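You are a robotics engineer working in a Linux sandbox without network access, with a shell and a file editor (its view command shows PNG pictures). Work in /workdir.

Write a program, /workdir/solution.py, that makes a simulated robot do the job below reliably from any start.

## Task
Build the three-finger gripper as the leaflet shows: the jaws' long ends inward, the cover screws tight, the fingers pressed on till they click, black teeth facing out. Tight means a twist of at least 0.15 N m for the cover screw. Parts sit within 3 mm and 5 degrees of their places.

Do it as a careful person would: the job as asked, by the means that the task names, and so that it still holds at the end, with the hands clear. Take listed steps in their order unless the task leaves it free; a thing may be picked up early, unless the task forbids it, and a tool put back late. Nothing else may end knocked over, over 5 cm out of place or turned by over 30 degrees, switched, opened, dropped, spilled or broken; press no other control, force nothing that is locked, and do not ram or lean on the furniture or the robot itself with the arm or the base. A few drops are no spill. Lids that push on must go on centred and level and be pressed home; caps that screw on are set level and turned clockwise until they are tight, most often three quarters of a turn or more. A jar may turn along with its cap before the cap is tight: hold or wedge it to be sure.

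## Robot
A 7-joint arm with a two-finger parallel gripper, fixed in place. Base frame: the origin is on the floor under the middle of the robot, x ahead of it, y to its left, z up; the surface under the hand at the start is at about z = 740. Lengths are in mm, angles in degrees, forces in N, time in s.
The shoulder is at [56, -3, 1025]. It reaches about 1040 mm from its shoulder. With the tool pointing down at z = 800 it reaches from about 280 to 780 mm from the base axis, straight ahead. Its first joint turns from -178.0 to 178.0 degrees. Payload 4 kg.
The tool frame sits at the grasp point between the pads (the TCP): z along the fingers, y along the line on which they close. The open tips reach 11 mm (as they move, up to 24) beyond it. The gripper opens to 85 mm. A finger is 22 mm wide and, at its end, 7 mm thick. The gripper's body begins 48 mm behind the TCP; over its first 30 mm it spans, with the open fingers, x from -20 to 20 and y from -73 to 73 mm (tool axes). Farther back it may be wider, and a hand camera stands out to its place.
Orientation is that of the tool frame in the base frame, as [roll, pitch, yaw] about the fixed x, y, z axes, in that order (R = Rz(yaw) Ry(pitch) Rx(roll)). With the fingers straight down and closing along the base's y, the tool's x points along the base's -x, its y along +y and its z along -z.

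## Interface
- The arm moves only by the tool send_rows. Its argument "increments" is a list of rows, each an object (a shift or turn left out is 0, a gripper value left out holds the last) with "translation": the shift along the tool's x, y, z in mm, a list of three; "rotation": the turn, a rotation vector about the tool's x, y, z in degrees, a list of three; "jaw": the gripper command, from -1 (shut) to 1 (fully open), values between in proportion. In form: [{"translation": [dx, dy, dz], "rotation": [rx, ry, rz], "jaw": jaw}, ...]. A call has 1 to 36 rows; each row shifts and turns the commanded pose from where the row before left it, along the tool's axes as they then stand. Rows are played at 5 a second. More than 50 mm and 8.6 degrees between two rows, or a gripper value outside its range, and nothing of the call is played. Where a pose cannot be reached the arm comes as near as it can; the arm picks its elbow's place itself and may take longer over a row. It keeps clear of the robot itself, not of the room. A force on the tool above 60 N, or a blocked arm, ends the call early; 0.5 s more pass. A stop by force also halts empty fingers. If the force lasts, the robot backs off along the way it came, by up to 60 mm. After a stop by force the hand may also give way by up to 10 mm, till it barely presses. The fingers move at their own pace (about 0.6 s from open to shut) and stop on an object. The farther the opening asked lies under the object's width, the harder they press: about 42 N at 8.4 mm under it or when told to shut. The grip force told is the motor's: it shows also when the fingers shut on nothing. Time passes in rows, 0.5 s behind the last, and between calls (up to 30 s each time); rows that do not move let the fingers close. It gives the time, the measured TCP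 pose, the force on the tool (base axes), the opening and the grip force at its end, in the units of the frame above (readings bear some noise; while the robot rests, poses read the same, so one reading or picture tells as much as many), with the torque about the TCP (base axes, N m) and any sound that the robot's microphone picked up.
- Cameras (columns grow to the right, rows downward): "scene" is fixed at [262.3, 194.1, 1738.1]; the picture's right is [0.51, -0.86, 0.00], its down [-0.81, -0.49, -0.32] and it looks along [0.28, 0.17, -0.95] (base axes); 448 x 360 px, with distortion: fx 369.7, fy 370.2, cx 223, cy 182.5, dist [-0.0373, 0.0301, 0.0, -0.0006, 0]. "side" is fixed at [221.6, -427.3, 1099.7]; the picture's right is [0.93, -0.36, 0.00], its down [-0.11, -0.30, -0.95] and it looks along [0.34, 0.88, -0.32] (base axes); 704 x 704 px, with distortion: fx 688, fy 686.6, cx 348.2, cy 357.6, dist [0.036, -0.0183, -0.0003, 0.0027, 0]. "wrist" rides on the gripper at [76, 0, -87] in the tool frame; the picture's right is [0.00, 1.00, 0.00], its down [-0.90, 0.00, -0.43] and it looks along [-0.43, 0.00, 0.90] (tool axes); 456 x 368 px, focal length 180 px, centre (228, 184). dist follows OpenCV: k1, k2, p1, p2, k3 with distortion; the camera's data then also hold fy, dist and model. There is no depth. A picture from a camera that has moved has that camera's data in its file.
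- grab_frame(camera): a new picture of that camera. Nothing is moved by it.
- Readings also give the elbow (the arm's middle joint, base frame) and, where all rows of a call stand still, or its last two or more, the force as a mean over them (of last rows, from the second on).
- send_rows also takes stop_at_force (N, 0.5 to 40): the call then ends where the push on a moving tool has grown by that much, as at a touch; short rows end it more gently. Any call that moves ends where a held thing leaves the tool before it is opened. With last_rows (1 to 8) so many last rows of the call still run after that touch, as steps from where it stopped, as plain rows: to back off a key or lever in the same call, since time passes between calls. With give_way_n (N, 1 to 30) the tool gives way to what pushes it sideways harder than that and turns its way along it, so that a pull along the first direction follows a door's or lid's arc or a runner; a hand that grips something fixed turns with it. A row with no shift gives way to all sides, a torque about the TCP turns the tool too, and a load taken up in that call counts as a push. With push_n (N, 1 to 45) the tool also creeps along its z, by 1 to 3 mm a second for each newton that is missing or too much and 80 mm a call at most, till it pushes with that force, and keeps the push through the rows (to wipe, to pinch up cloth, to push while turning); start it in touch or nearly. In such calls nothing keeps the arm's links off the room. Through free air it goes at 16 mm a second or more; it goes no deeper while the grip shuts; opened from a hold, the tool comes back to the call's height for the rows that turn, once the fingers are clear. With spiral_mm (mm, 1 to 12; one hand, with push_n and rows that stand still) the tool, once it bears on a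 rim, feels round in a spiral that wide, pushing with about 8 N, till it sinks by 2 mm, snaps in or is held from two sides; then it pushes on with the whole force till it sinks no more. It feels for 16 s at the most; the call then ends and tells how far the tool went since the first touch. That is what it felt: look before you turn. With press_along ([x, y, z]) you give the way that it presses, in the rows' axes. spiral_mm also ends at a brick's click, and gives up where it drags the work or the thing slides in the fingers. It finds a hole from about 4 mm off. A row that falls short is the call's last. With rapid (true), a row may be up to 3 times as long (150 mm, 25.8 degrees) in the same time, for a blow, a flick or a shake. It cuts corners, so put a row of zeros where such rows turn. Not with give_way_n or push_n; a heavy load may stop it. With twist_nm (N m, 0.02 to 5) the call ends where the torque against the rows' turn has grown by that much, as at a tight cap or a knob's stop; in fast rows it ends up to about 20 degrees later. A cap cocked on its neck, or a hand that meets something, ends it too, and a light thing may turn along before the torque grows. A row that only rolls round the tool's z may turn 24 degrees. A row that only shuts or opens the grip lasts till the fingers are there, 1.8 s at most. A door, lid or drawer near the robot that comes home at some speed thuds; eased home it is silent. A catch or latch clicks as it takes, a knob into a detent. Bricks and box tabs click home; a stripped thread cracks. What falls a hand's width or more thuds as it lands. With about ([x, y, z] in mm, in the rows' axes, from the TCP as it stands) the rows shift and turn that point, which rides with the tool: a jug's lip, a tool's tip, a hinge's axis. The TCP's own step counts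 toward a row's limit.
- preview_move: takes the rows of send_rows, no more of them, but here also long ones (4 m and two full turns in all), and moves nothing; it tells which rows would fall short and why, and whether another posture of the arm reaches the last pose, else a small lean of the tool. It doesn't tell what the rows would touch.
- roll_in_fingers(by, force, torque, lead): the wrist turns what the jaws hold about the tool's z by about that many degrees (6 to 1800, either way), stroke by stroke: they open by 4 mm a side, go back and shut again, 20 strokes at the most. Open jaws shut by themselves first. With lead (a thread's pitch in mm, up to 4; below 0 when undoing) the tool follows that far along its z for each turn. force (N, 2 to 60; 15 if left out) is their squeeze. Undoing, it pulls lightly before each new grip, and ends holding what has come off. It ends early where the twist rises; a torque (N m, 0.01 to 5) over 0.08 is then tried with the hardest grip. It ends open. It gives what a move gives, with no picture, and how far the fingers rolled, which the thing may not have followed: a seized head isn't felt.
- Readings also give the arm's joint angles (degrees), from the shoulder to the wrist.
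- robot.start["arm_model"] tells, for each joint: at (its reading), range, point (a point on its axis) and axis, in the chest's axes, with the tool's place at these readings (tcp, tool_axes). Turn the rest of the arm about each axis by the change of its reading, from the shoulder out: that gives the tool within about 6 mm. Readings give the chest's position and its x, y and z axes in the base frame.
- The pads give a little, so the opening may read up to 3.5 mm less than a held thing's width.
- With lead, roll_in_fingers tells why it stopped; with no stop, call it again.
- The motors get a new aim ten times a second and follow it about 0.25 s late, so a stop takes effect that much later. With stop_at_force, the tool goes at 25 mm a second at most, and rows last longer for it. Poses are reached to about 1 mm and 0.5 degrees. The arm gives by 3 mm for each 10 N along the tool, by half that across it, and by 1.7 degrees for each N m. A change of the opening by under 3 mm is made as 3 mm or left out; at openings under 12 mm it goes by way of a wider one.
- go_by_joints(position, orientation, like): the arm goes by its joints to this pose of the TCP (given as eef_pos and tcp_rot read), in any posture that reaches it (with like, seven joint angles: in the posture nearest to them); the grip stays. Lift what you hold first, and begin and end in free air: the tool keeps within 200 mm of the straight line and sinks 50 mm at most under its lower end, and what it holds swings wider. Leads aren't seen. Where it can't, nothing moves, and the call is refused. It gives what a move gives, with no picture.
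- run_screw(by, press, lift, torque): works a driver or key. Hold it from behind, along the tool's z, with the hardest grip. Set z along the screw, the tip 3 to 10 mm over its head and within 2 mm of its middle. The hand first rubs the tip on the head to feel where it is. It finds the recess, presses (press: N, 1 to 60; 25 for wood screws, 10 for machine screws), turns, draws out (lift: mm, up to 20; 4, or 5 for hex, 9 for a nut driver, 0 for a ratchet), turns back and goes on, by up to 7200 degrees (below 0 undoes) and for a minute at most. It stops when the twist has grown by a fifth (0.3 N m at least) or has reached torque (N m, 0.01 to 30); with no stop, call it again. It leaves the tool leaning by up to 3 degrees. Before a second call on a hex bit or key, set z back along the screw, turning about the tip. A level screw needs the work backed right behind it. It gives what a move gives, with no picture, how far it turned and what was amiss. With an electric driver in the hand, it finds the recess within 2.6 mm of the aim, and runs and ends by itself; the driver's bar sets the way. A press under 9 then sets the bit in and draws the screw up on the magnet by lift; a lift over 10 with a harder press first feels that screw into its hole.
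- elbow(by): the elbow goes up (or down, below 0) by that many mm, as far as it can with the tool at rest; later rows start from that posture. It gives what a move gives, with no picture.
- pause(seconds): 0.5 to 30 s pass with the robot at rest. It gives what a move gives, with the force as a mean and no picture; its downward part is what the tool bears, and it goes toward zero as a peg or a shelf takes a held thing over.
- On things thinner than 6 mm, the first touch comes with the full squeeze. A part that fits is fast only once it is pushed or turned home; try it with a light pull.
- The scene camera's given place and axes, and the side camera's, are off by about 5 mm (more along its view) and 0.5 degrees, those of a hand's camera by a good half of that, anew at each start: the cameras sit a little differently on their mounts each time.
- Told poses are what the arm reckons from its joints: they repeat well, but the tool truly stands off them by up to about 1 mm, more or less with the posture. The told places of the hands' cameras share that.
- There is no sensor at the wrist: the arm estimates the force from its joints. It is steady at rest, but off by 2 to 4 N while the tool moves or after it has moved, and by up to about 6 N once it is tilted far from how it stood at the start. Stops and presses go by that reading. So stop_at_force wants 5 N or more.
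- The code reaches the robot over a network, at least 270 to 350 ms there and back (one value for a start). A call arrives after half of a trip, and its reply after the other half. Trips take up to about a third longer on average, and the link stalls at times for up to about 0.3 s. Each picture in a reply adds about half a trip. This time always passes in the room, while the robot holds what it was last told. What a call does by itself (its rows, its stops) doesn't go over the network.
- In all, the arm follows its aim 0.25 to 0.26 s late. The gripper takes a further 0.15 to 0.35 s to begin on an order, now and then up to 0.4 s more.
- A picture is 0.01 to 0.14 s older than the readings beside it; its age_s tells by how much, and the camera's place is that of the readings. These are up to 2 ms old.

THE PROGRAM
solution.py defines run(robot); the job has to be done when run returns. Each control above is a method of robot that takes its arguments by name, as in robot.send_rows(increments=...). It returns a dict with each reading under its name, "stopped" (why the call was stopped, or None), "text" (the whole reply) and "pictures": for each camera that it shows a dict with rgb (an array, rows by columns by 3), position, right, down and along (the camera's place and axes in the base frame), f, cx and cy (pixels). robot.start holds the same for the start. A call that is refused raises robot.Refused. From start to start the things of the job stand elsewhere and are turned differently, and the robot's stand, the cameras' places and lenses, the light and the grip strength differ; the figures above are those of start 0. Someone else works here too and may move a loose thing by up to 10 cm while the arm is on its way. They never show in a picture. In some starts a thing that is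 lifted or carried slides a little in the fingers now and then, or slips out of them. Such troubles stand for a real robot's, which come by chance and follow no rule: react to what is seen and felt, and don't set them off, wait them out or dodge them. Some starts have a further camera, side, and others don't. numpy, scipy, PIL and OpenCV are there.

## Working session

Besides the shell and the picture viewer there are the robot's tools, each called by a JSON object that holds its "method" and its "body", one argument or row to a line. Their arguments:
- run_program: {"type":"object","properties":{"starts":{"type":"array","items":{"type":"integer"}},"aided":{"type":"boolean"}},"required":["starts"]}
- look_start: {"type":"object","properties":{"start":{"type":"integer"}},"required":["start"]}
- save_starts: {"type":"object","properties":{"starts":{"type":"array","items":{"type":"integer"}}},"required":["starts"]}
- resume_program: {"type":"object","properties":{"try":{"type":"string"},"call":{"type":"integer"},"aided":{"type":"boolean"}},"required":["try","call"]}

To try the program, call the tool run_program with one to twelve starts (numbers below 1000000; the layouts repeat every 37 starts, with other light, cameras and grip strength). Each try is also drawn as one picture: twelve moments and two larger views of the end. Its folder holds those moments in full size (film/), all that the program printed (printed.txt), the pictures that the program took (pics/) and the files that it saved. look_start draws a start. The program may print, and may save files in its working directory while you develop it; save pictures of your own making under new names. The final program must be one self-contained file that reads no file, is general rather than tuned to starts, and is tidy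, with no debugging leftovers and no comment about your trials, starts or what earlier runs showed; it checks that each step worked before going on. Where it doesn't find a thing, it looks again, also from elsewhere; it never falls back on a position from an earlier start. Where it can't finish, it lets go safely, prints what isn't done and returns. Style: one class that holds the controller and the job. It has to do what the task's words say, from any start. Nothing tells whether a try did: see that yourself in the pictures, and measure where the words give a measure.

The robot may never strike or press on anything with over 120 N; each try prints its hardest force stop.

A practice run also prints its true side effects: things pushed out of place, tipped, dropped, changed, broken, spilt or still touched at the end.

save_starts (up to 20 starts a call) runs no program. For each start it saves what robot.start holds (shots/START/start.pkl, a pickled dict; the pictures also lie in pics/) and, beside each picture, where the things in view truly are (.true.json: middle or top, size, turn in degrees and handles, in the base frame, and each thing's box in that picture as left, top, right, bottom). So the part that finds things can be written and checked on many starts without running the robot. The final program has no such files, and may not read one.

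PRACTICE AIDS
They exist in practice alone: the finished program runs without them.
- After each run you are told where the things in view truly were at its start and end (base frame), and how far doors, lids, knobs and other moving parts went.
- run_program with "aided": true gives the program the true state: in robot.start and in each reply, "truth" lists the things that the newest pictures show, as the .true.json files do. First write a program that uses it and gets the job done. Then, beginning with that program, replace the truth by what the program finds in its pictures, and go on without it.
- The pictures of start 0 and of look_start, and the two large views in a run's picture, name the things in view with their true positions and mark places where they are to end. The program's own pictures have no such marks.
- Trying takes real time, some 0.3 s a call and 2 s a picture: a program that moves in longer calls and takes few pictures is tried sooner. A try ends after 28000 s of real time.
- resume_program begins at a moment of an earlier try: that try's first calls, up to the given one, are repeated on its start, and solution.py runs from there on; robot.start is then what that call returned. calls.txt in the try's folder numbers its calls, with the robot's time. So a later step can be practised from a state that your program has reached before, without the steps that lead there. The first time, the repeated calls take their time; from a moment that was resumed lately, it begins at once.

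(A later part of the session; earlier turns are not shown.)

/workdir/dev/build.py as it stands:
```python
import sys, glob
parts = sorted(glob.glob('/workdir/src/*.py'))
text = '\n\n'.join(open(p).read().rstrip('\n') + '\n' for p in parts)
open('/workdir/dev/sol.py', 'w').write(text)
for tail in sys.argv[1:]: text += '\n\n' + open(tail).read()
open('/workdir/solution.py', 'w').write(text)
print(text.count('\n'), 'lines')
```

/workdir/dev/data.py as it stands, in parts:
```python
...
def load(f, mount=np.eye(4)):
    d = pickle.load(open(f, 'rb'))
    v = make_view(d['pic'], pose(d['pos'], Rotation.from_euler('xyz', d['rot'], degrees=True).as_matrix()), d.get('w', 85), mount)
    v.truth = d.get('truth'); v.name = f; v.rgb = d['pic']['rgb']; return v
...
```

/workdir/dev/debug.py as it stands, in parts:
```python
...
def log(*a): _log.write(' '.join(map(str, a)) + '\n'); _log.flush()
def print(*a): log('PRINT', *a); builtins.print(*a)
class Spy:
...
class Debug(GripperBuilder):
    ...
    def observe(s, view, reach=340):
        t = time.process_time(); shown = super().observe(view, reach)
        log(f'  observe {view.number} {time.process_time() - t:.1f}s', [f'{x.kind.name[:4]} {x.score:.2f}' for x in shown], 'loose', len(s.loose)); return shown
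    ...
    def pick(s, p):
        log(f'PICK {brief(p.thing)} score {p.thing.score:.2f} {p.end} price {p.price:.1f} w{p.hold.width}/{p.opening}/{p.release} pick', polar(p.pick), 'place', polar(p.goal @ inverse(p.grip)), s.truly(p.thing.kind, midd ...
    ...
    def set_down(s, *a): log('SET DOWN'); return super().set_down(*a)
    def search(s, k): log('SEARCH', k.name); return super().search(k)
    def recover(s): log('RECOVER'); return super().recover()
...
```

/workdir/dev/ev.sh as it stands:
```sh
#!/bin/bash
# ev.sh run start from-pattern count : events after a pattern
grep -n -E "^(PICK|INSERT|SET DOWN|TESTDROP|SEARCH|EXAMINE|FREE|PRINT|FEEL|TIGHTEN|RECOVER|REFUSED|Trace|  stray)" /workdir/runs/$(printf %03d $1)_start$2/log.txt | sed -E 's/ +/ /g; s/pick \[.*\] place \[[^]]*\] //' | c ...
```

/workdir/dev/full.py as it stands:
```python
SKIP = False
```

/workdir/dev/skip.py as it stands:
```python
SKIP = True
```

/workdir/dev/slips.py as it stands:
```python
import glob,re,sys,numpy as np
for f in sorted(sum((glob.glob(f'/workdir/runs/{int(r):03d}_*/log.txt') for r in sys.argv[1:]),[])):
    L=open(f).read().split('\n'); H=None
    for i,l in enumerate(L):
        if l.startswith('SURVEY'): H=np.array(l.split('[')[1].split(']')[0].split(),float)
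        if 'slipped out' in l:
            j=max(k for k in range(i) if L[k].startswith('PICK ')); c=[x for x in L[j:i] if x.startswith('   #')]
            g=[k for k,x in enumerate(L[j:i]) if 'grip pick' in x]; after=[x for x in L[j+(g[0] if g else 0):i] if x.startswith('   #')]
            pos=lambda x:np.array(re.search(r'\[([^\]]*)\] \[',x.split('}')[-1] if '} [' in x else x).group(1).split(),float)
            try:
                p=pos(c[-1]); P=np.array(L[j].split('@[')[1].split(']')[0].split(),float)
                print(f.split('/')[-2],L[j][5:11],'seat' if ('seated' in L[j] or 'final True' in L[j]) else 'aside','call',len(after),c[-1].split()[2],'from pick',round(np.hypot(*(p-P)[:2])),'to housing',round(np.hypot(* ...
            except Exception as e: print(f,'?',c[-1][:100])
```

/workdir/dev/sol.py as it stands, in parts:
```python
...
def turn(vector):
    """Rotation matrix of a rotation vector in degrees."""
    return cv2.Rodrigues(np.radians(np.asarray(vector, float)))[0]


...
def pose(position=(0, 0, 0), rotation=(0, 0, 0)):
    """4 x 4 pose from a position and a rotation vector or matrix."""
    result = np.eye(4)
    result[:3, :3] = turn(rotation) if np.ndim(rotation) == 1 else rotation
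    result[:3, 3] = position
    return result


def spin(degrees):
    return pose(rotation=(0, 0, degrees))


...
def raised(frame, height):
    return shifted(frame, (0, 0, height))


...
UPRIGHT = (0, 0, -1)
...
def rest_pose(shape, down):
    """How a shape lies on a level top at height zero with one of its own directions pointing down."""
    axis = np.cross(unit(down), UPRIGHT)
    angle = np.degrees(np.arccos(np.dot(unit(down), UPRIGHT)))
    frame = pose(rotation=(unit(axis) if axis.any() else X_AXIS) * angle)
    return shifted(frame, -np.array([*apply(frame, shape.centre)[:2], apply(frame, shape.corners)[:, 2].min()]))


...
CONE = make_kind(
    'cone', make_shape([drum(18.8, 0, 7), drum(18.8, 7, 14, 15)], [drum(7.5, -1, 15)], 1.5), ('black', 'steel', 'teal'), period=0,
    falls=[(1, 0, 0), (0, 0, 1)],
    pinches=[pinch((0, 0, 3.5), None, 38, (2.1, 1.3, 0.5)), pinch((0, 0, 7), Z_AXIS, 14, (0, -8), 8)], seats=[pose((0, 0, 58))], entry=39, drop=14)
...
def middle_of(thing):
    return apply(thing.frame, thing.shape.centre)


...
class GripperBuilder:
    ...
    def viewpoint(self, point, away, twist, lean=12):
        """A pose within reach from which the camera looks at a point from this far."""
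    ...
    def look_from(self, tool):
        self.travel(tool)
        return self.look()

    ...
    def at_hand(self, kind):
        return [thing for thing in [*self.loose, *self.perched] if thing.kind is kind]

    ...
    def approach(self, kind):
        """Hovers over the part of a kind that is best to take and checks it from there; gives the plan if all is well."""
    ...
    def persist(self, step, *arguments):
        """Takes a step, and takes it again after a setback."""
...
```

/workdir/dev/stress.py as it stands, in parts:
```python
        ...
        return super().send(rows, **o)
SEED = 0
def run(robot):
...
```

```bash
cd /workdir/dev && cat > e_cone.py <<'E'
WAY = [0, 0]
def standing_goals(thing, spot):
    rest = rest_pose(thing.shape, turn((0, -WAY[0], 0)) @ UPRIGHT)
    return [(0, raised(pose(spot), WAY[1]) @ spin(a) @ r) for r in (rest, rest @ spin(180)) for a in range(0, 360, 15)]
class Cone(Debug):
    def free_seats(s, k): return []
    def build(s):
        s.persist(s.survey); n = 0
        variants = [(66, 0), (66, 0), (64, 4), (66, 0), (68, 0), (62, 9)]; last = None
        for step in range(13):
            try:
                if s.lost or not s.at_hand(CONE): s.search(CONE)
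                s.observe(s.look_from(s.viewpoint(middle_of(s.at_hand(CONE)[0]), 230, 0)), 400)
                t = [t for t in s.robot.truth if 'cone' in t['name']][0]
                if last: builtins.print(last, '->', t['tilt'])
                up = t['tilt'] < 45; WAY[:] = (62, 26) if up else variants[n % 6]; last = None
                plan = s.approach(CONE)
                if plan and s.pick(plan):
                    s.set_down(plan); last = (t['tilt'], plan.end, *WAY)
                    if plan.end == 'standing' and not up: n += 1
            except RuntimeError as e: log('SETBACK', e); s.recover()
def run(robot):
    g = Cone(Spy(robot))
    try: g.run()
    except Exception: log(traceback.format_exc()); builtins.print(traceback.format_exc()[-500:])
E
python3 build.py skip.py debug.py e_cone.py; sed -n 110,116p ../runs/023_start6/calls.txt | cut -c1-150
```

```text
1726 lines
110 245.0 s grab_frame
111 248.5 s send_rows
112 249.9 s send_rows
113 251.8 s send_rows
114 255.4 s send_rows
115 256.5 s send_rows
116 256.8 s grab_frame
```

{"method": "resume_program", "body": {
  "try": "023_start6",
  "call": 115,
  "aided": true
}}

```text
start 6: the program crashed; ended at 257 s after 0 calls; force stops 0; side effects: none; picture: runs/026_start6/film.png
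truly, at the start (base frame, mm): gripper piston middle [381.0, 424.0, 772.0], turned -85.0 degrees; bronze gland ring middle [454.0, 641.0, 744.0], turned -144.0 degrees; wedge cone middle [481.0, 426.0, 747.0], turned -115.0 degrees; gripper cover middle [634.0, 550.0, 750.0], turned -45.0 degrees; base jaw middle [669.0, 253.0, 757.0], turned -86.0 degrees; base jaw middle [602.0, 95.0, 757.0], turned 71.0 degrees; base jaw middle [430.0, 254.0, 757.0], turned -24.0 degrees; gripper finger middle [579.0, 405.0, 750.0], turned 59.0 degrees; cover screw middle [700.0, 142.0, 773.0], turned -90.0 degrees; gripper finger middle [526.0, 29.0, 750.0], turned 104.0 degrees; cover screw middle [700.0, 106.0, 773.0], turned -90.0 degrees; gripper finger middle [446.0, 110.0, 750.0], turned -78.0 degrees; cover screw middle [700.0, 70.0, 773.0], turned -90.0 degrees
truly, at the end (base frame, mm): gripper piston middle [575.0, 300.0, 804.0], turned -64.0 degrees; bronze gland ring middle [575.0, 300.0, 794.0], turned 175.0 degrees; wedge cone middle [520.0, 424.0, 747.0], turned 112.0 degrees; gripper cover middle [634.0, 550.0, 750.0], turned -45.0 degrees; base jaw middle [669.0, 253.0, 757.0], turned -86.0 degrees; base jaw middle [602.0, 95.0, 757.0], turned 71.0 degrees; base jaw middle [430.0, 254.0, 757.0], turned -24.0 degrees; gripper finger middle [579.0, 405.0, 750.0], turned 59.0 degrees; cover screw middle [700.0, 142.0, 773.0], turned -90.0 degrees; gripper finger middle [526.0, 29.0, 750.0], turned 104.0 degrees; cover screw middle [700.0, 106.0, 773.0], turned -90.0 degrees; gripper finger middle [446.0, 110.0, 750.0], turned -78.0 degrees; cover screw middle [700.0, 70.0, 773.0], turned -90.0 degrees; yellow t-handle hex key middle [700.0, 8.0, 800.0],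 turned -180.0 degrees; gripper leaflet middle [874.0, 191.0, 873.0], turned -84.0 degrees
Traceback (most recent call last):
  File "solution.py", line 1724, in run
    g = Cone(Spy(robot))
  File "solution.py", line 1062, in __init__
    self.camera = inverse(self.tool) @ make_view(robot.start['pictures']['wrist'], self.tool, WIDEST, self.mount).told
                                                 ~~~~~~~~~~~~~~~~~~~~~~~^^^^^^^^^
KeyError: 'wrist'
```

```bash
cd /workdir/dev && python3 - <<'E'
s=open('e_cone.py').read()
s=s.replace("def run(robot):\n","def run(robot):\n    robot.start['pictures']['scene'] = dict(position=[262.3, 194.1, 1738.1], along=[.28, .17, -.95])\n    if 'eef_pos' not in robot.start: robot.start.update({k: v for k, v in robot.send_rows(increments=[{}]).items() if k != 'pictures'})\n")
open('e_cone.py','w').write(s)
E
python3 build.py skip.py debug.py e_cone.py
```

```text
1728 lines
```

{"method": "resume_program", "body": {
  "try": "023_start6",
  "call": 116,
  "aided": true
}}

```text
start 6: the program ran to its end; ended at 999 s after 338 calls; force stops 0; side effects: none; picture: runs/027_start6/film.png
truly, at the start (base frame, mm): gripper piston middle [381.0, 424.0, 772.0], turned -85.0 degrees; bronze gland ring middle [454.0, 641.0, 744.0], turned -144.0 degrees; wedge cone middle [481.0, 426.0, 747.0], turned -115.0 degrees; gripper cover middle [634.0, 550.0, 750.0], turned -45.0 degrees; base jaw middle [669.0, 253.0, 757.0], turned -86.0 degrees; base jaw middle [602.0, 95.0, 757.0], turned 71.0 degrees; base jaw middle [430.0, 254.0, 757.0], turned -24.0 degrees; gripper finger middle [579.0, 405.0, 750.0], turned 59.0 degrees; cover screw middle [700.0, 142.0, 773.0], turned -90.0 degrees; gripper finger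 middle [526.0, 29.0, 750.0], turned 104.0 degrees; cover screw middle [700.0, 106.0, 773.0], turned -90.0 degrees; gripper finger middle [446.0, 110.0, 750.0], turned -78.0 degrees; cover screw middle [700.0, 70.0, 773.0], turned -90.0 degrees
truly, at the end (base frame, mm): gripper piston middle [575.0, 300.0, 804.0], turned -64.0 degrees; bronze gland ring middle [575.0, 300.0, 794.0], turned 175.0 degrees; wedge cone middle [357.0, 464.0, 747.0], turned 67.0 degrees; gripper cover middle [694.0, 620.0, 750.0], turned -46.0 degrees; base jaw middle [669.0, 253.0, 757.0], turned -86.0 degrees; base jaw middle [602.0, 95.0, 757.0], turned 71.0 degrees; base jaw middle [430.0, 254.0, 757.0], turned -24.0 degrees; gripper finger middle [579.0, 405.0, 750.0], turned 59.0 degrees; cover screw middle [700.0, 142.0, 773.0], turned -90.0 degrees; gripper finger middle [526.0, 29.0, 750.0], turned 104.0 degrees; cover screw middle [700.0, 106.0, 773.0], turned -90.0 degrees; gripper finger middle [446.0, 110.0, 750.0], turned -78.0 degrees; cover screw middle [700.0, 70.0, 773.0], turned -90.0 degrees
(180, 'standing', 66, 0) -> 0
(0, 'standing', 62, 26) -> 0
(0, 'standing', 62, 26) -> 0
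(0, 'standing', 62, 26) -> 0
(0, 'standing', 62, 26) -> 0
(0, 'standing', 62, 26) -> 0
(0, 'standing', 62, 26) -> 0
(0, 'standing', 62, 26) -> 0
(0, 'standing', 62, 26) -> 0
(0, 'standing', 62, 26) -> 0
(0, 'standing', 62, 26) -> 0
Not done: 1 piston not fitted, 1 gland ring not fitted, 1 cone not fitted, 3 jaw not fitted, 1 cover not fitted, 3 screw not fitted, 3 finger not fitted, 3 screw not tight.
```

```bash
cd /workdir/dev; ls ../runs/025_start2 | grep -v '^v' ; cat > tq.py <<'E'
"""tq.py RUN : per screw, true turn between its insertion and the end (mod 360)"""
import sys,glob,pickle,re,numpy as np
for d in sorted(glob.glob(f'/workdir/runs/{int(sys.argv[1]):03d}_start*')):
    F=sorted(glob.glob(d+'/v*.pkl')); first={}; last={}
    for f in F:
        v=pickle.load(open(f,'rb'))
        if not v['truth'] or not v['fixed']: continue
        H=v['fixed'][0][1]
        for t in v['truth']:
            if 'screw' in t['name']:
                p=np.array(t['centre'],float); l=H[:3,:3].T@(p-H[:3,3])
                if abs(np.hypot(*l[:2])-44)<2 and p[2]<823.5:
                    k=int(round(np.degrees(np.arctan2(l[1],l[0]))/60))%6
                    if p[2]>820 : first[k]=t['yaw']
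                    last[k]=(t['yaw'],p[2])
    print(d[-12:],[(round((first[k]-last[k][0]+180)%360-180),last[k][1]) for k in first])
E
python3 tq.py 25; python3 slips.py 25 2>/dev/null | tail -12
```

```text
bench.dat
calls.txt
film
film.png
log.txt
pics
printed.txt
solution.py
/025_start12 [(15, np.float64(815.0)), (15, np.float64(815.0)), (16, np.float64(815.0))]
/025_start18 [(19, np.float64(815.0)), (33, np.float64(815.0)), (19, np.float64(815.0))]
s/025_start2 [(23, np.float64(815.0)), (22, np.float64(815.0)), (23, np.float64(815.0))]
/025_start20 [(12, np.float64(815.0)), (17, np.float64(815.0)), (15, np.float64(815.0))]
/025_start21 [(16, np.float64(815.0)), (16, np.float64(815.0)), (18, np.float64(815.0))]
/025_start22 [(15, np.float64(815.0)), (14, np.float64(815.0)), (16, np.float64(815.0))]
/025_start23 []
/025_start24 [(16, np.float64(815.0)), (16, np.float64(815.0)), (17, np.float64(815.0))]
/025_start26 [(19, np.float64(815.0)), (20, np.float64(815.0)), (19, np.float64(815.0))]
/025_start27 [(24, np.float64(815.0)), (25, np.float64(815.0)), (26, np.float64(815.0))]
s/025_start5 [(24, np.float64(815.0)), (22, np.float64(815.0)), (25, np.float64(815.0))]
s/025_start9 [(24, np.float64(815.0)), (26, np.float64(815.0)), (25, np.float64(815.0))]
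025_start20 jaw@[6 seat call 1 send28 from pick 87 to housing 60 z 131
025_start20 jaw@[4 seat call 1 send20 from pick 82 to housing 85 z 148
025_start20 cover@ aside call 1 send19 from pick 324 to housing 239 z 80
025_start23 piston seat call 1 send14 from pick 113 to housing 77 z 154
025_start23 piston aside call 1 send36 from pick 24 to housing 211 z 79
025_start9 jaw@[5 seat call 1 send13 from pick 67 to housing 55 z 153
```

```bash
cd /workdir/dev && sed -i 's/^SEED = 0/SEED = 1/' stress.py && python3 build.py full.py debug.py stress.py
```

```text
1723 lines
```

{"method": "run_program", "body": {
  "starts": [29,30,32,33,36,0,10,14,15,35,7,23],
  "aided": true
}}

```text
start 29: the program ran to its end; ended at 2768 s after 1236 calls; force stops 0; side effects: none; picture: runs/028_start29/film.png
truly, at the start (base frame, mm): gripper piston middle [388.0, 326.0, 772.0], turned -169.0 degrees; bronze gland ring middle [515.0, 121.0, 744.0], turned 173.0 degrees; wedge cone middle [434.0, 22.0, 747.0], turned -168.0 degrees; gripper cover middle [673.0, 237.0, 750.0], turned -62.0 degrees; base jaw middle [643.0, -128.0, 757.0], turned 170.0 degrees; base jaw middle [541.0, -130.0, 757.0], turned -20.0 degrees; base jaw middle [576.0, -188.0, 757.0], turned 71.0 degrees; gripper finger middle [617.0, -307.0, 750.0], turned -151.0 degrees; cover screw middle [700.0, -158.0, 773.0], turned -90.0 degrees; gripper finger middle [453.0, -388.0, 750.0], turned 143.0 degrees; cover screw middle [700.0, -194.0, 773.0], turned -90.0 degrees; gripper finger middle [450.0, -47.0, 750.0], turned -173.0 degrees; cover screw middle [700.0, -230.0, 773.0], turned -90.0 degrees; yellow t-handle hex key middle [700.0, -292.0, 800.0], turned -180.0 degrees
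truly, at the end (base frame, mm): gripper piston middle [575.0, 0.0, 804.0], turned 172.0 degrees; bronze gland ring middle [575.0, 1.0, 794.0], turned 128.0 degrees; wedge cone middle [575.0, 0.0, 804.0], turned -172.0 degrees; gripper cover middle [576.0, 0.0, 822.0], turned -90.0 degrees; base jaw middle [558.0, 31.0, 815.0], turned 120.0 degrees; base jaw middle [558.0, -30.0, 815.0], turned -120.0 degrees; base jaw middle [611.0, 0.0, 815.0], turned 0.0 degrees; gripper finger middle [555.0, -36.0, 846.0], turned -120.0 degrees; cover screw middle [597.0, -38.0, 815.0], turned -12.0 degrees; gripper finger middle [617.0, 0.0, 846.0], turned 0.0 degrees; cover screw middle [531.0, 0.0, 815.0], turned -4.0 degrees; gripper finger middle [555.0, 36.0, 846.0], turned 120.0 degrees; cover screw middle [597.0, 38.0, 815.0], turned -54.0 degrees; gripper leaflet middle [886.0, 54.0, 873.0], turned -95.0 degrees; yellow t-handle hex key middle [700.0, -292.0, 800.0], turned -180.0 degrees
Setback: test drop.
Setback: test drop.
Setback: test drop.
Setback: test drop.
Setback: test drop.
Setback: test drop.
Setback: test drop.
The gripper is built.

start 30: the program ran to its end; ended at 2548 s after 1191 calls; force stops 0; side effects: none; picture: runs/028_start30/film.png
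truly, at the start (base frame, mm): gripper piston middle [714.0, 156.0, 772.0], turned -67.0 degrees; bronze gland ring middle [473.0, 545.0, 744.0], turned 33.0 degrees; wedge cone middle [592.0, 333.0, 747.0], turned -9.0 degrees; gripper cover middle [390.0, 296.0, 750.0], turned 55.0 degrees; base jaw middle [426.0, 168.0, 757.0], turned -177.0 degrees; base jaw middle [505.0, 88.0, 757.0], turned -168.0 degrees; base jaw middle [580.0, -113.0, 757.0], turned 94.0 degrees; gripper finger middle [614.0, -12.0, 750.0], turned -105.0 degrees; cover screw middle [700.0, 42.0, 773.0], turned -90.0 degrees; gripper finger middle [703.0, 249.0, 750.0], turned 48.0 degrees; cover screw middle [700.0, 6.0, 773.0], turned -90.0 degrees; gripper finger middle [357.0, 15.0, 750.0], turned 69.0 degrees; cover screw middle [700.0, -30.0, 773.0], turned -90.0 degrees
truly, at the end (base frame, mm): gripper piston middle [575.0, 200.0, 804.0], turned -11.0 degrees; bronze gland ring middle [575.0, 200.0, 794.0], turned -83.0 degrees; wedge cone middle [575.0, 200.0, 804.0], turned -23.0 degrees; gripper cover middle [575.0, 200.0, 822.0], turned 30.0 degrees; base jaw middle [611.0, 201.0, 815.0], turned 0.0 degrees; base jaw middle [558.0, 170.0, 815.0], turned -120.0 degrees; base jaw middle [557.0, 231.0, 815.0], turned 120.0 degrees; gripper finger middle [555.0, 164.0, 846.0], turned -120.0 degrees; cover screw middle [597.0, 238.0, 815.0], turned 32.0 degrees; gripper finger middle [554.0, 237.0, 846.0], turned 120.0 degrees; cover screw middle [597.0, 162.0, 815.0], turned -104.0 degrees; gripper finger middle [617.0, 201.0, 846.0], turned 0.0 degrees; cover screw middle [531.0, 200.0, 815.0], turned -15.0 degrees; gripper leaflet middle [869.0, 158.0, 873.0], turned -90.0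 degrees; yellow t-handle hex key middle [700.0, -92.0, 800.0], turned -180.0 degrees
Setback: test drop.
Setback: test drop.
Setback: test drop.
Setback: test drop.
Setback: test drop.
Setback: test drop.
Setback: test drop.
Setback: the part slipped out of the fingers.
Setback: test drop.
The gripper is built.

start 32: the program ran to its end; ended at 1381 s after 692 calls; force stops 0; side effects: none; picture: runs/028_start32/film.png
truly, at the start (base frame, mm): gripper piston middle [468.0, 223.0, 772.0], turned 165.0 degrees; bronze gland ring middle [529.0, 441.0, 744.0], turned 117.0 degrees; wedge cone middle [329.0, 404.0, 747.0], turned 16.0 degrees; gripper cover middle [664.0, 481.0, 750.0], turned 116.0 degrees; base jaw middle [706.0, 242.0, 757.0], turned -56.0 degrees; base jaw middle [436.0, 140.0, 757.0], turned -172.0 degrees; base jaw middle [652.0, -136.0, 757.0], turned -24.0 degrees; gripper finger middle [514.0, 315.0, 750.0], turned -47.0 degrees; cover screw middle [700.0, 42.0, 773.0], turned -90.0 degrees; gripper finger middle [603.0, -55.0, 750.0], turned -177.0 degrees; cover screw middle [700.0, 6.0, 773.0], turned -90.0 degrees; gripper finger middle [504.0, 32.0, 750.0], turned -32.0 degrees; cover screw middle [700.0, -30.0, 773.0], turned -90.0 degrees; yellow t-handle hex key middle [700.0, -92.0, 800.0], turned -180.0 degrees
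truly, at the end (base frame, mm): gripper piston middle [575.0, 200.0, 804.0], turned -133.0 degrees; bronze gland ring middle [575.0, 200.0, 794.0], turned 112.0 degrees; wedge cone middle [575.0, 200.0, 804.0], turned 68.0 degrees; gripper cover middle [664.0, 481.0, 750.0], turned 116.0 degrees; base jaw middle [389.0, 390.0, 757.0], turned 179.0 degrees; base jaw middle [610.0, 201.0, 815.0], turned 0.0 degrees; base jaw middle [557.0, 169.0, 815.0], turned -120.0 degrees; gripper finger middle [514.0, 315.0, 750.0], turned -47.0 degrees; cover screw middle [700.0, 42.0, 773.0], turned -90.0 degrees; gripper finger middle [603.0, -55.0, 750.0], turned -177.0 degrees; cover screw middle [700.0, 6.0, 773.0], turned -90.0 degrees; gripper finger middle [504.0, 32.0, 750.0], turned -32.0 degrees; cover screw middle [700.0, -30.0, 773.0], turned -90.0 degrees
Setback: test drop.
Setback: test drop.
Setback: test drop.
Setback: test drop.
Setback: the arm does not reach a pose.
Setback: test drop.
Setback: the arm does not reach a pose.
Setback: the arm does not reach a pose.
Setback: the arm does not reach a pose.
Setback: the arm does not reach a pose.
Setback: the arm does not reach a pose.
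Setback: the arm does not reach a pose.
Setback: the arm does not reach a pose.
Setback: the arm does not reach a pose.
Gave up: the arm does not reach a pose.
Not done: 1 jaw not fitted, 1 cover not fitted, 3 screw not fitted, 3 finger not fitted, 3 screw not tight.

start 33: the program ran to its end; ended at 2370 s after 1102 calls; force stops 0; side effects: none; picture: runs/028_start33/film.png
truly, at the start (base frame, mm): gripper piston middle [497.0, 235.0, 772.0], turned 12.0 degrees; bronze gland ring middle [591.0, 511.0, 744.0], turned 26.0 degrees; wedge cone middle [512.0, 430.0, 747.0], turned 115.0 degrees; gripper cover middle [687.0, 282.0, 750.0], turned -117.0 degrees; base jaw middle [616.0, 1.0, 757.0], turned -53.0 degrees; base jaw middle [743.0, 153.0, 757.0], turned -75.0 degrees; base jaw middle [556.0, -40.0, 757.0], turned -40.0 degrees; gripper finger middle [551.0, -216.0, 750.0], turned 51.0 degrees; cover screw middle [700.0, -58.0, 773.0], turned -90.0 degrees; gripper finger middle [744.0, 19.0, 750.0], turned 69.0 degrees; cover screw middle [700.0, -94.0, 773.0], turned -90.0 degrees; gripper finger middle [690.0, 145.0, 750.0], turned 168.0 degrees; cover screw middle [700.0, -130.0, 773.0], turned -90.0 degrees; yellow t-handle hex key middle [700.0, -192.0, 800.0], turned -180.0 degrees
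truly, at the end (base frame, mm): gripper piston middle [575.0, 100.0, 804.0], turned 55.0 degrees; bronze gland ring middle [575.0, 100.0, 794.0], turned -6.0 degrees; wedge cone middle [575.0, 100.0, 804.0], turned 84.0 degrees; gripper cover middle [574.0, 100.0, 822.0], turned -89.0 degrees; base jaw middle [611.0, 101.0, 815.0], turned 0.0 degrees; base jaw middle [557.0, 69.0, 815.0], turned -120.0 degrees; base jaw middle [557.0, 131.0, 815.0], turned 120.0 degrees; gripper finger middle [554.0, 64.0, 846.0], turned -120.0 degrees; cover screw middle [531.0, 100.0, 815.0], turned -28.0 degrees; gripper finger middle [617.0, 101.0, 846.0], turned 0.0 degrees; cover screw middle [597.0, 62.0, 815.0], turned -177.0 degrees; gripper finger middle [554.0, 136.0, 846.0], turned 120.0 degrees; cover screw middle [597.0, 138.0, 815.0], turned -43.0 degrees; gripper leaflet middle [911.0, 155.0, 873.0], turned -90.0 degrees; yellow t-handle hex key middle [700.0, -192.0, 800.0], turned -180.0 degrees
Setback: test drop.
Setback: test drop.
Setback: test drop.
Setback: the part slipped out of the fingers.
Setback: the part slipped out of the fingers.
Setback: test drop.
Setback: test drop.
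Setback: test drop.
Setback: test drop.
Setback: test drop.
The gripper is built.

start 36: the program ran to its end; ended at 2171 s after 1028 calls; force stops 0; side effects: none; picture: runs/028_start36/film.png
truly, at the start (base frame, mm): gripper piston middle [461.0, 272.0, 772.0], turned -158.0 degrees; bronze gland ring middle [453.0, 567.0, 744.0], turned 54.0 degrees; wedge cone middle [406.0, 412.0, 747.0], turned -94.0 degrees; gripper cover middle [689.0, 413.0, 750.0], turned -8.0 degrees; base jaw middle [750.0, 78.0, 757.0], turned -39.0 degrees; base jaw middle [739.0, 217.0, 757.0], turned -72.0 degrees; base jaw middle [661.0, -133.0, 757.0], turned 127.0 degrees; gripper finger middle [631.0, 110.0, 750.0], turned -54.0 degrees; cover screw middle [700.0, 92.0, 773.0], turned -90.0 degrees; gripper finger middle [523.0, 90.0, 750.0], turned 109.0 degrees; cover screw middle [700.0, 56.0, 773.0], turned -90.0 degrees; gripper finger middle [500.0, -46.0, 750.0], turned -124.0 degrees; cover screw middle [700.0, 20.0, 773.0], turned -90.0 degrees
truly, at the end (base frame, mm): gripper piston middle [575.0, 250.0, 804.0], turned -118.0 degrees; bronze gland ring middle [575.0, 250.0, 794.0], turned 83.0 degrees; wedge cone middle [575.0, 250.0, 804.0], turned -37.0 degrees; gripper cover middle [575.0, 250.0, 822.0], turned 30.0 degrees; base jaw middle [610.0, 251.0, 815.0], turned 0.0 degrees; base jaw middle [558.0, 281.0, 815.0], turned 120.0 degrees; base jaw middle [558.0, 220.0, 815.0], turned -120.0 degrees; gripper finger middle [555.0, 214.0, 846.0], turned -120.0 degrees; cover screw middle [597.0, 288.0, 815.0], turned -98.0 degrees; gripper finger middle [554.0, 287.0, 846.0], turned 120.0 degrees; cover screw middle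 [597.0, 212.0, 815.0], turned -88.0 degrees; gripper finger middle [617.0, 251.0, 846.0], turned 0.0 degrees; cover screw middle [531.0, 250.0, 815.0], turned -16.0 degrees; gripper leaflet middle [910.0, 234.0, 873.0], turned -91.0 degrees; yellow t-handle hex key middle [700.0, -42.0, 800.0], turned -180.0 degrees
Setback: test drop.
Setback: test drop.
Setback: test drop.
Setback: test drop.
Setback: test drop.
Setback: the jaw does not go home.
Setback: the part slipped out of the fingers.
Setback: the jaw does not go home.
Setback: test drop.
Setback: test drop.
Setback: test drop.
The gripper is built.

start 0: the program ran to its end; ended at 2556 s after 1165 calls; force stops 0; side effects: none; picture: runs/028_start0/film.png
truly, at the start (base frame, mm): gripper piston middle [459.0, 316.0, 772.0], turned -107.0 degrees; bronze gland ring middle [456.0, 454.0, 744.0], turned -145.0 degrees; wedge cone middle [480.0, 681.0, 747.0], turned -31.0 degrees; gripper cover middle [616.0, 577.0, 750.0], turned -2.0 degrees; base jaw middle [462.0, 225.0, 757.0], turned -91.0 degrees; base jaw middle [359.0, 38.0, 757.0], turned -33.0 degrees; base jaw middle [624.0, 113.0, 757.0], turned -92.0 degrees; gripper finger middle [684.0, 424.0, 750.0], turned -157.0 degrees; cover screw middle [700.0, 142.0, 773.0], turned -90.0 degrees; gripper finger middle [584.0, 205.0, 750.0], turned -93.0 degrees; cover screw middle [700.0, 106.0, 773.0], turned -90.0 degrees; gripper finger middle [678.0, 268.0, 750.0], turned -143.0 degrees; cover screw middle [700.0, 70.0, 773.0], turned -90.0 degrees; yellow t-handle hex key middle [700.0, 8.0, 800.0], turned 180.0 degrees
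truly, at the end (base frame, mm): gripper piston middle [575.0, 300.0, 804.0], turned -108.0 degrees; bronze gland ring middle [575.0, 300.0, 794.0], turned -171.0 degrees; wedge cone middle [576.0, 300.0, 804.0], turned -37.0 degrees; gripper cover middle [576.0, 300.0, 822.0], turned 30.0 degrees; base jaw middle [557.0, 331.0, 815.0], turned 120.0 degrees; base jaw middle [611.0, 300.0, 815.0], turned 0.0 degrees; base jaw middle [558.0, 270.0, 815.0], turned -120.0 degrees; gripper finger middle [617.0, 300.0, 846.0], turned 0.0 degrees; cover screw middle [597.0, 338.0, 815.0], turned -144.0 degrees; gripper finger middle [554.0, 337.0, 846.0], turned 120.0 degrees; cover screw middle [531.0, 300.0, 815.0], turned -83.0 degrees; gripper finger middle [555.0, 265.0, 846.0], turned -120.0 degrees; cover screw middle [597.0, 262.0, 815.0], turned -143.0 degrees; gripper leaflet middle [901.0, 362.0, 873.0], turned -89.0 degrees; yellow t-handle hex key middle [700.0, 8.0, 800.0], turned 180.0 degrees
Setback: test drop.
Setback: test drop.
Setback: test drop.
Setback: the part slipped out of the fingers.
Setback: test drop.
Setback: the part slipped out of the fingers.
Setback: the part slipped out of the fingers.
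Setback: test drop.
Setback: test drop.
Setback: the part slipped out of the fingers.
The gripper is built.

start 10: the program ran to its end; ended at 3666 s after 1620 calls; force stops 0; side effects: none; picture: runs/028_start10/film.png
truly, at the start (base frame, mm): gripper piston middle [337.0, 410.0, 772.0], turned -152.0 degrees; bronze gland ring middle [398.0, 319.0, 744.0], turned -144.0 degrees; wedge cone middle [617.0, 474.0, 747.0], turned 156.0 degrees; gripper cover middle [606.0, 365.0, 750.0], turned 100.0 degrees; base jaw middle [695.0, 250.0, 757.0], turned -119.0 degrees; base jaw middle [640.0, 100.0, 757.0], turned -121.0 degrees; base jaw middle [637.0, -47.0, 757.0], turned 36.0 degrees; gripper finger middle [587.0, 92.0, 750.0], turned -2.0 degrees; cover screw middle [700.0, 42.0, 773.0], turned -90.0 degrees; gripper finger middle [440.0, 174.0, 750.0], turned -157.0 degrees; cover screw middle [700.0, 6.0, 773.0], turned -90.0 degrees; gripper finger middle [464.0, -109.0, 750.0], turned -63.0 degrees; cover screw middle [700.0, -30.0, 773.0], turned -90.0 degrees
truly, at the end (base frame, mm): gripper piston middle [575.0, 200.0, 804.0], turned -137.0 degrees; bronze gland ring middle [575.0, 200.0, 794.0], turned -112.0 degrees; wedge cone middle [574.0, 200.0, 804.0], turned 143.0 degrees; gripper cover middle [575.0, 200.0, 822.0], turned 150.0 degrees; base jaw middle [557.0, 231.0, 815.0], turned 120.0 degrees; base jaw middle [558.0, 169.0, 815.0], turned -120.0 degrees; base jaw middle [611.0, 200.0, 815.0], turned 0.0 degrees; gripper finger middle [617.0, 200.0, 846.0], turned 0.0 degrees; cover screw middle [597.0, 238.0, 815.0], turned -140.0 degrees; gripper finger middle [555.0, 164.0, 846.0], turned -120.0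 degrees; cover screw middle [531.0, 200.0, 815.0], turned -125.0 degrees; gripper finger middle [554.0, 237.0, 846.0], turned 120.0 degrees; cover screw middle [597.0, 162.0, 815.0], turned -141.0 degrees; gripper leaflet middle [853.0, 165.0, 873.0], turned -91.0 degrees
Setback: test drop.
Setback: test drop.
Setback: test drop.
Setback: test drop.
Setback: test drop.
Setback: test drop.
Setback: the finger has shifted in the fingers.
Setback: the finger has shifted in the fingers.
Setback: the finger has shifted in the fingers.
Setback: test drop.
Setback: the part slipped out of the fingers.
Setback: the part slipped out of the fingers.
The gripper is built.

start 14: the program ran to its end; ended at 1894 s after 792 calls; force stops 0; side effects: none; picture: runs/028_start14/film.png
truly, at the start (base frame, mm): gripper piston middle [604.0, -13.0, 772.0], turned 24.0 degrees; bronze gland ring middle [667.0, 216.0, 744.0], turned -55.0 degrees; wedge cone middle [552.0, 231.0, 747.0], turned 10.0 degrees; gripper cover middle [514.0, 425.0, 750.0], turned 25.0 degrees; base jaw middle [462.0, 30.0, 757.0], turned -151.0 degrees; base jaw middle [710.0, 46.0, 757.0], turned -92.0 degrees; base jaw middle [608.0, -85.0, 757.0], turned -138.0 degrees; gripper finger middle [749.0, 322.0, 750.0], turned 39.0 degrees; cover screw middle [700.0, -58.0, 773.0], turned -90.0 degrees; gripper finger middle [662.0, -276.0, 750.0], turned 18.0 degrees; cover screw middle [700.0, -94.0, 773.0], turned -90.0 degrees; gripper finger middle [439.0, -92.0, 750.0], turned 91.0 degrees; cover screw middle [700.0, -130.0, 773.0], turned -90.0 degrees; yellow t-handle hex key middle [700.0, -192.0, 800.0], turned -180.0 degrees
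truly, at the end (base frame, mm): gripper piston middle [567.0, 114.0, 811.0], turned 31.0 degrees; bronze gland ring middle [667.0, 216.0, 744.0], turned -55.0 degrees; wedge cone middle [552.0, 231.0, 747.0], turned 10.0 degrees; gripper cover middle [514.0, 425.0, 750.0], turned 25.0 degrees; base jaw middle [462.0, 30.0, 757.0], turned -151.0 degrees; base jaw middle [710.0, 46.0, 757.0], turned -92.0 degrees; base jaw middle [608.0, -85.0, 757.0], turned -138.0 degrees; gripper finger middle [749.0, 322.0, 750.0], turned 39.0 degrees; cover screw middle [700.0, -58.0, 773.0], turned -90.0 degrees; gripper finger middle [662.0, -276.0, 750.0], turned 18.0 degrees; cover screw middle [700.0, -94.0, 773.0], turned -90.0 degrees; gripper finger middle [439.0, -92.0, 750.0], turned 91.0 degrees; cover screw middle [700.0, -130.0, 773.0], turned -90.0 degrees; yellow t-handle hex key middle [700.0, -192.0, 800.0], turned -180.0 degrees; gripper leaflet middle [898.0, 34.0, 873.0], turned -93.0 degrees
Setback: test drop.
Setback: a piston is nowhere to be seen.
Setback: a piston is nowhere to be seen.
Setback: a piston is nowhere to be seen.
Setback: a piston is nowhere to be seen.
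Setback: a piston is nowhere to be seen.
Setback: a piston is nowhere to be seen.
Setback: a piston is nowhere to be seen.
Gave up: a piston is nowhere to be seen.
Not done: 1 piston not fitted, 1 gland ring not fitted, 1 cone not fitted, 3 jaw not fitted, 1 cover not fitted, 3 screw not fitted, 3 finger not fitted, 3 screw not tight.

start 15: the program ran to its end; ended at 1508 s after 610 calls; force stops 0; side effects: none; picture: runs/028_start15/film.png
truly, at the start (base frame, mm): gripper piston middle [304.0, 434.0, 772.0], turned -109.0 degrees; bronze gland ring middle [558.0, 391.0, 744.0], turned -155.0 degrees; wedge cone middle [406.0, 217.0, 747.0], turned 54.0 degrees; gripper cover middle [595.0, 640.0, 750.0], turned -38.0 degrees; base jaw middle [509.0, 138.0, 757.0], turned 157.0 degrees; base jaw middle [496.0, -8.0, 757.0], turned 128.0 degrees; base jaw middle [772.0, 87.0, 757.0], turned 78.0 degrees; gripper finger middle [560.0, -86.0, 750.0], turned 18.0 degrees; cover screw middle [700.0, 92.0, 773.0], turned -90.0 degrees; gripper finger middle [606.0, 92.0, 750.0], turned 45.0 degrees; cover screw middle [700.0, 56.0, 773.0], turned -90.0 degrees; gripper finger middle [660.0, 17.0, 750.0], turned 70.0 degrees; cover screw middle [700.0, 20.0, 773.0], turned -90.0 degrees
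truly, at the end (base frame, mm): gripper piston middle [590.0, 251.0, 811.0], turned -131.0 degrees; bronze gland ring middle [558.0, 391.0, 744.0], turned -155.0 degrees; wedge cone middle [406.0, 217.0, 747.0], turned 54.0 degrees; gripper cover middle [595.0, 640.0, 750.0], turned -38.0 degrees; base jaw middle [509.0, 138.0, 757.0], turned 157.0 degrees; base jaw middle [496.0, -8.0, 757.0], turned 128.0 degrees; base jaw middle [772.0, 87.0, 757.0], turned 78.0 degrees; gripper finger middle [560.0, -86.0, 750.0], turned 18.0 degrees; cover screw middle [700.0, 92.0, 773.0], turned -90.0 degrees; gripper finger middle [606.0, 92.0, 750.0], turned 45.0 degrees; cover screw middle [700.0, 56.0, 773.0], turned -90.0 degrees; gripper finger middle [660.0, 17.0, 750.0], turned 70.0 degrees; cover screw middle [700.0, 20.0, 773.0], turned -90.0 degrees; yellow t-handle hex key middle [700.0, -42.0, 800.0], turned -180.0 degrees; gripper leaflet middle [878.0, 350.0, 873.0], turned -95.0 degrees
Setback: test drop.
Setback: a piston is nowhere to be seen.
Setback: a piston is nowhere to be seen.
Setback: a piston is nowhere to be seen.
Setback: a piston is nowhere to be seen.
Setback: a piston is nowhere to be seen.
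Setback: a piston is nowhere to be seen.
Setback: a piston is nowhere to be seen.
Gave up: a piston is nowhere to be seen.
Not done: 1 piston not fitted, 1 gland ring not fitted, 1 cone not fitted, 3 jaw not fitted, 1 cover not fitted, 3 screw not fitted, 3 finger not fitted, 3 screw not tight.

start 35: the program ran to its end; ended at 1486 s after 623 calls; force stops 0; side effects: none; picture: runs/028_start35/film.png
truly, at the start (base frame, mm): gripper piston middle [600.0, 360.0, 772.0], turned -78.0 degrees; bronze gland ring middle [615.0, 446.0, 744.0], turned -90.0 degrees; wedge cone middle [404.0, 427.0, 747.0], turned -5.0 degrees; gripper cover middle [609.0, 642.0, 750.0], turned -125.0 degrees; base jaw middle [510.0, 63.0, 757.0], turned -79.0 degrees; base jaw middle [449.0, 158.0, 757.0], turned -117.0 degrees; base jaw middle [399.0, 0.0, 757.0], turned -180.0 degrees; gripper finger middle [688.0, 306.0, 750.0], turned -35.0 degrees; cover screw middle [700.0, 42.0, 773.0], turned -90.0 degrees; gripper finger middle [382.0, 73.0, 750.0], turned 157.0 degrees; cover screw middle [700.0, 6.0, 773.0], turned -90.0 degrees; gripper finger middle [778.0, -22.0, 750.0], turned -109.0 degrees; cover screw middle [700.0, -30.0, 773.0], turned -90.0 degrees; yellow t-handle hex key middle [700.0, -92.0, 800.0], turned -180.0 degrees
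truly, at the end (base frame, mm): gripper piston middle [568.0, 187.0, 811.0], turned -59.0 degrees; bronze gland ring middle [615.0, 446.0, 744.0], turned -90.0 degrees; wedge cone middle [404.0, 427.0, 747.0], turned -5.0 degrees; gripper cover middle [609.0, 642.0, 750.0], turned -125.0 degrees; base jaw middle [510.0, 63.0, 757.0], turned -79.0 degrees; base jaw middle [449.0, 158.0, 757.0], turned -117.0 degrees; base jaw middle [399.0, 0.0, 757.0], turned -180.0 degrees; gripper finger middle [688.0, 306.0, 750.0], turned -35.0 degrees; cover screw middle [700.0, 42.0, 773.0], turned -90.0 degrees; gripper finger middle [382.0, 73.0, 750.0], turned 157.0 degrees; cover screw middle [700.0, 6.0, 773.0], turned -90.0 degrees; gripper finger middle [778.0, -22.0, 750.0], turned -109.0 degrees; cover screw middle [700.0, -30.0, 773.0], turned -90.0 degrees; yellow t-handle hex key middle [700.0, -92.0, 800.0], turned -180.0 degrees; gripper leaflet middle [898.0, 237.0, 873.0], turned -86.0 degrees
Setback: the part slipped out of the fingers.
Setback: test drop.
Setback: a piston is nowhere to be seen.
Setback: a piston is nowhere to be seen.
Setback: a piston is nowhere to be seen.
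Setback: a piston is nowhere to be seen.
Setback: a piston is nowhere to be seen.
Setback: a piston is nowhere to be seen.
Setback: a piston is nowhere to be seen.
Gave up: a piston is nowhere to be seen.
Not done: 1 piston not fitted, 1 gland ring not fitted, 1 cone not fitted, 3 jaw not fitted, 1 cover not fitted, 3 screw not fitted, 3 finger not fitted, 3 screw not tight.

start 7: the program ran to its end; ended at 2434 s after 1062 calls; force stops 0; side effects: none; picture: runs/028_start7/film.png
truly, at the start (base frame, mm): gripper piston middle [479.0, 311.0, 772.0], turned 2.0 degrees; bronze gland ring middle [478.0, 581.0, 744.0], turned 170.0 degrees; wedge cone middle [552.0, 554.0, 747.0], turned 104.0 degrees; gripper cover middle [680.0, 486.0, 750.0], turned 85.0 degrees; base jaw middle [674.0, -113.0, 757.0], turned -16.0 degrees; base jaw middle [561.0, 60.0, 757.0], turned -164.0 degrees; base jaw middle [413.0, 78.0, 757.0], turned 168.0 degrees; gripper finger middle [775.0, 344.0, 750.0], turned -170.0 degrees; cover screw middle [750.0, 92.0, 773.0], turned -90.0 degrees; gripper finger middle [538.0, 121.0, 750.0], turned -173.0 degrees; cover screw middle [750.0, 56.0, 773.0], turned -90.0 degrees; gripper finger middle [766.0, 205.0, 750.0], turned 20.0 degrees; cover screw middle [750.0, 20.0, 773.0], turned -90.0 degrees; yellow t-handle hex key middle [750.0, -42.0, 800.0], turned -180.0 degrees
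truly, at the end (base frame, mm): gripper piston middle [625.0, 250.0, 804.0], turned 5.0 degrees; bronze gland ring middle [625.0, 251.0, 794.0], turned 128.0 degrees; wedge cone middle [625.0, 251.0, 804.0], turned 98.0 degrees; gripper cover middle [626.0, 250.0, 822.0], turned 30.0 degrees; base jaw middle [661.0, 250.0, 815.0], turned 0.0 degrees; base jaw middle [608.0, 281.0, 815.0], turned 120.0 degrees; base jaw middle [608.0, 220.0, 815.0], turned -120.0 degrees; gripper finger middle [667.0, 250.0, 846.0], turned 0.0 degrees; cover screw middle [647.0, 212.0, 815.0], turned -76.0 degrees; gripper finger middle [605.0, 215.0, 846.0], turned -120.0 degrees; cover screw middle [581.0, 250.0, 815.0], turned -135.0 degrees; gripper finger middle [604.0, 287.0, 846.0], turned 120.0 degrees; cover screw middle [647.0, 288.0, 815.0], turned -131.0 degrees; gripper leaflet middle [920.0, 224.0, 873.0], turned -93.0 degrees; yellow t-handle hex key middle [750.0, -42.0, 800.0], turned -180.0 degrees
Setback: test drop.
Setback: test drop.
Setback: test drop.
Setback: test drop.
Setback: test drop.
Setback: test drop.
The gripper is built.

start 23: the program ran to its end; ended at 4598 s after 1930 calls; force stops 0; side effects: none; picture: runs/028_start23/film.png
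truly, at the start (base frame, mm): gripper piston middle [525.0, -82.0, 772.0], turned -38.0 degrees; bronze gland ring middle [577.0, 208.0, 744.0], turned -66.0 degrees; wedge cone middle [436.0, 414.0, 747.0], turned 98.0 degrees; gripper cover middle [682.0, 419.0, 750.0], turned 93.0 degrees; base jaw middle [679.0, 181.0, 757.0], turned -95.0 degrees; base jaw middle [582.0, 8.0, 757.0], turned 179.0 degrees; base jaw middle [458.0, -228.0, 757.0], turned 50.0 degrees; gripper finger middle [461.0, 180.0, 750.0], turned 123.0 degrees; cover screw middle [700.0, -58.0, 773.0], turned -90.0 degrees; gripper finger middle [732.0, 85.0, 750.0], turned 102.0 degrees; cover screw middle [700.0, -94.0, 773.0], turned -90.0 degrees; gripper finger middle [649.0, -9.0, 750.0], turned -168.0 degrees; cover screw middle [700.0, -130.0, 773.0], turned -90.0 degrees
truly, at the end (base frame, mm): gripper piston middle [575.0, 100.0, 804.0], turned 97.0 degrees; bronze gland ring middle [575.0, 100.0, 794.0], turned -127.0 degrees; wedge cone middle [574.0, 100.0, 804.0], turned 33.0 degrees; gripper cover middle [574.0, 100.0, 822.0], turned -90.0 degrees; base jaw middle [557.0, 69.0, 815.0], turned -120.0 degrees; base jaw middle [557.0, 131.0, 815.0], turned 120.0 degrees; gripper finger middle [554.0, 64.0, 846.0], turned -120.0 degrees; cover screw middle [597.0, 62.0, 815.0], turned -164.0 degrees; gripper finger middle [553.0, 137.0, 846.0], turned 120.0 degrees; cover screw middle [597.0, 138.0, 815.0], turned -75.0 degrees; gripper finger middle [617.0, 101.0, 846.0], turned 0.0 degrees; cover screw middle [531.0, 100.0, 815.0], turned -34.0 degrees; gripper leaflet middle [880.0, 111.0, 873.0], turned -90.0 degrees; yellow t-handle hex key middle [700.0, -192.0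, 800.0], turned -180.0 degrees
Setback: test drop.
Setback: test drop.
Setback: test drop.
Setback: test drop.
Setback: test drop.
Setback: there is no way to take the jaw.
Setback: the part slipped out of the fingers.
Setback: the part slipped out of the fingers.
Setback: the jaw does not go home.
Setback: the part slipped out of the fingers.
Setback: test drop.
Setback: test drop.
Setback: test drop.
Setback: test drop.
Setback: the part slipped out of the fingers.
The gripper is built.
```

```bash
cd /workdir/dev; W=200 ./ev.sh 28 14 | head -24; grep -n -B1 -A14 "EXAMINE piston" ../runs/028_start14/log.txt | grep look | head -12;  W=200 ./ev.sh 28 15 | head -14; W=200 ./ev.sh 28 35 | head -20
```

```text
66:PICK piston@[604.2 -12.7 772.5] y-0 tilt0 score 0.81 seated price 0.2 w14/26/26 true [604.0, -13.0, 772.0] y24.0 tilt0 err[0.2 0.3 0.5]
74:INSERT piston [574.7 100.1 772. ] tool [575.2 100.5 839. ]
76:TESTDROP piston [ -0.2 -0.9 154.6]
77:PRINT Setback: test drop.
78:RECOVER
80:SEARCH piston
99:EXAMINE piston [571.7 100.1 821. ]
116: stray [564. 104.4 818. ] piston@[570. 104.7 830.8] y-176 tilt5 0.30
117:EXAMINED piston@[570. 104.7 830.8] y-176 tilt5 0.30 true [567.0, 114.0, 811.0] y31.0 tilt48 err[ 3. -9.3 19.8]
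167:EXAMINE piston [ 837.8 -183.4 767. ]
183:EXAMINED piston@[ 837.8 -183.4 799.5] y0 tilt0 0.00 true [567.0, 114.0, 811.0] y31.0 tilt48 err[ 270.8 -297.4 -11.5]
184:EXAMINE piston [ 795.8 -105.4 863. ]
200: stray [ 866.1 -182.1 800. ] piston@[ 881.3 -162.9 787.2] y-110 tilt100 0.36
201:EXAMINED piston@[ 881.3 -162.9 787.2] y-110 tilt100 0.36 true [567.0, 114.0, 811.0] y31.0 tilt48 err[ 314.3 -276.9 -23.8]
202:EXAMINE piston [574.7 100.1 820. ]
218: stray [564. 104.4 821. ] piston@[570.1 104.8 830.5] y-176 tilt5 0.31
219:EXAMINED piston@[570.1 104.8 830.5] y-176 tilt5 0.31 true [567.0, 114.0, 811.0] y31.0 tilt48 err[ 3.1 -9.2 19.5]
220:PRINT Setback: a piston is nowhere to be seen.
221:RECOVER
223:SEARCH piston
240:EXAMINE piston [571.7 100.1 818. ]
257: stray [564. 104.4 818. ] piston@[569.4 106. 829.2] y160 tilt7 0.31
258:EXAMINED piston@[569.4 106. 829.2] y160 tilt7 0.31 true [567.0, 114.0, 811.0] y31.0 tilt48 err[ 2.4 -8. 18.2]
307:EXAMINE piston [ 837.8 -183.4 767. ]
102-  look 17
105-  look 18
108-  look 19
111-  look 20
170-  look 33
173-  look 34
176-  look 35
179-  look 36
187-  look 38
190-  look 39
193-  look 40
196-  look 41
66:PICK piston@[337.4 362.2 772.5] y0 tilt0 score 0.83 seated price 0.2 w14/26/26 true [338.0, 362.0, 772.0] y-112.0 tilt0 err[-0.6 0.2 0.5]
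74:INSERT piston [574.6 250.5 772. ] tool [575. 250.4 839.2]
76:TESTDROP piston [ 0.6 0.2 153.6]
77:PRINT Setback: test drop.
78:RECOVER
80:SEARCH piston
100:EXAMINE piston [592.6 250.5 818. ]
118: stray [599.9 251.8 821. ] piston@[589.1 251.5 811. ] y4 tilt39 0.34
119:EXAMINED piston@[589.1 251.5 811. ] y4 tilt39 0.34 true [590.0, 251.0, 811.0] y-131.0 tilt41 err[-0.9 0.5 -0. ]
169:EXAMINE piston [574.6 250.5 820. ]
185: stray [599.9 251.8 821. ] piston@[591.6 251.6 813.8] y3 tilt40 0.35
186:EXAMINED piston@[591.6 251.6 813.8] y3 tilt40 0.35 true [590.0, 251.0, 811.0] y-131.0 tilt41 err[1.6 0.6 2.8]
187:PRINT Setback: a piston is nowhere to be seen.
188:RECOVER
62:PICK piston@[599.7 359.8 772.5] y-0 tilt0 score 0.86 seated price 0.2 w14/26/26 true [600.0, 360.0, 772.0] y-78.0 tilt0 err[-0.3 -0.2 0.5]
70:INSERT piston [574.6 200.2 772. ] tool [575.1 200.7 839.2]
72:PRINT Setback: the part slipped out of the fingers.
73:RECOVER
75:SEARCH piston
87:PICK piston@[600.5 359.9 772.5] y0 tilt0 score 0.86 seated price 0.2 w14/26/26 true [601.0, 360.0, 772.0] y-73.0 tilt0 err[-0.5 -0.1 0.5]
95:INSERT piston [574.6 200.2 772. ] tool [574.2 200.5 838.2]
97:TESTDROP piston [ -1.2 0.7 153.5]
98:PRINT Setback: test drop.
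99:RECOVER
101:SEARCH piston
121:EXAMINE piston [574.6 197.2 821. ]
137: stray [563.9 186.5 818. ] piston@[567.3 194. 828. ] y-169 tilt12 0.29
138:EXAMINED piston@[567.3 194. 828. ] y-169 tilt12 0.29 true [568.0, 187.0, 811.0] y-59.0 tilt43 err[-0.7 7. 17. ]
190:EXAMINE piston [574.6 200.2 820. ]
207: stray [566.9 186.5 818. ] piston@[569.8 192.9 828. ] y-136 tilt8 0.33
208:EXAMINED piston@[569.8 192.9 828. ] y-136 tilt8 0.33 true [568.0, 187.0, 811.0] y-59.0 tilt43 err[ 1.8 5.9 17. ]
209:PRINT Setback: a piston is nowhere to be seen.
210:RECOVER
212:SEARCH piston
```

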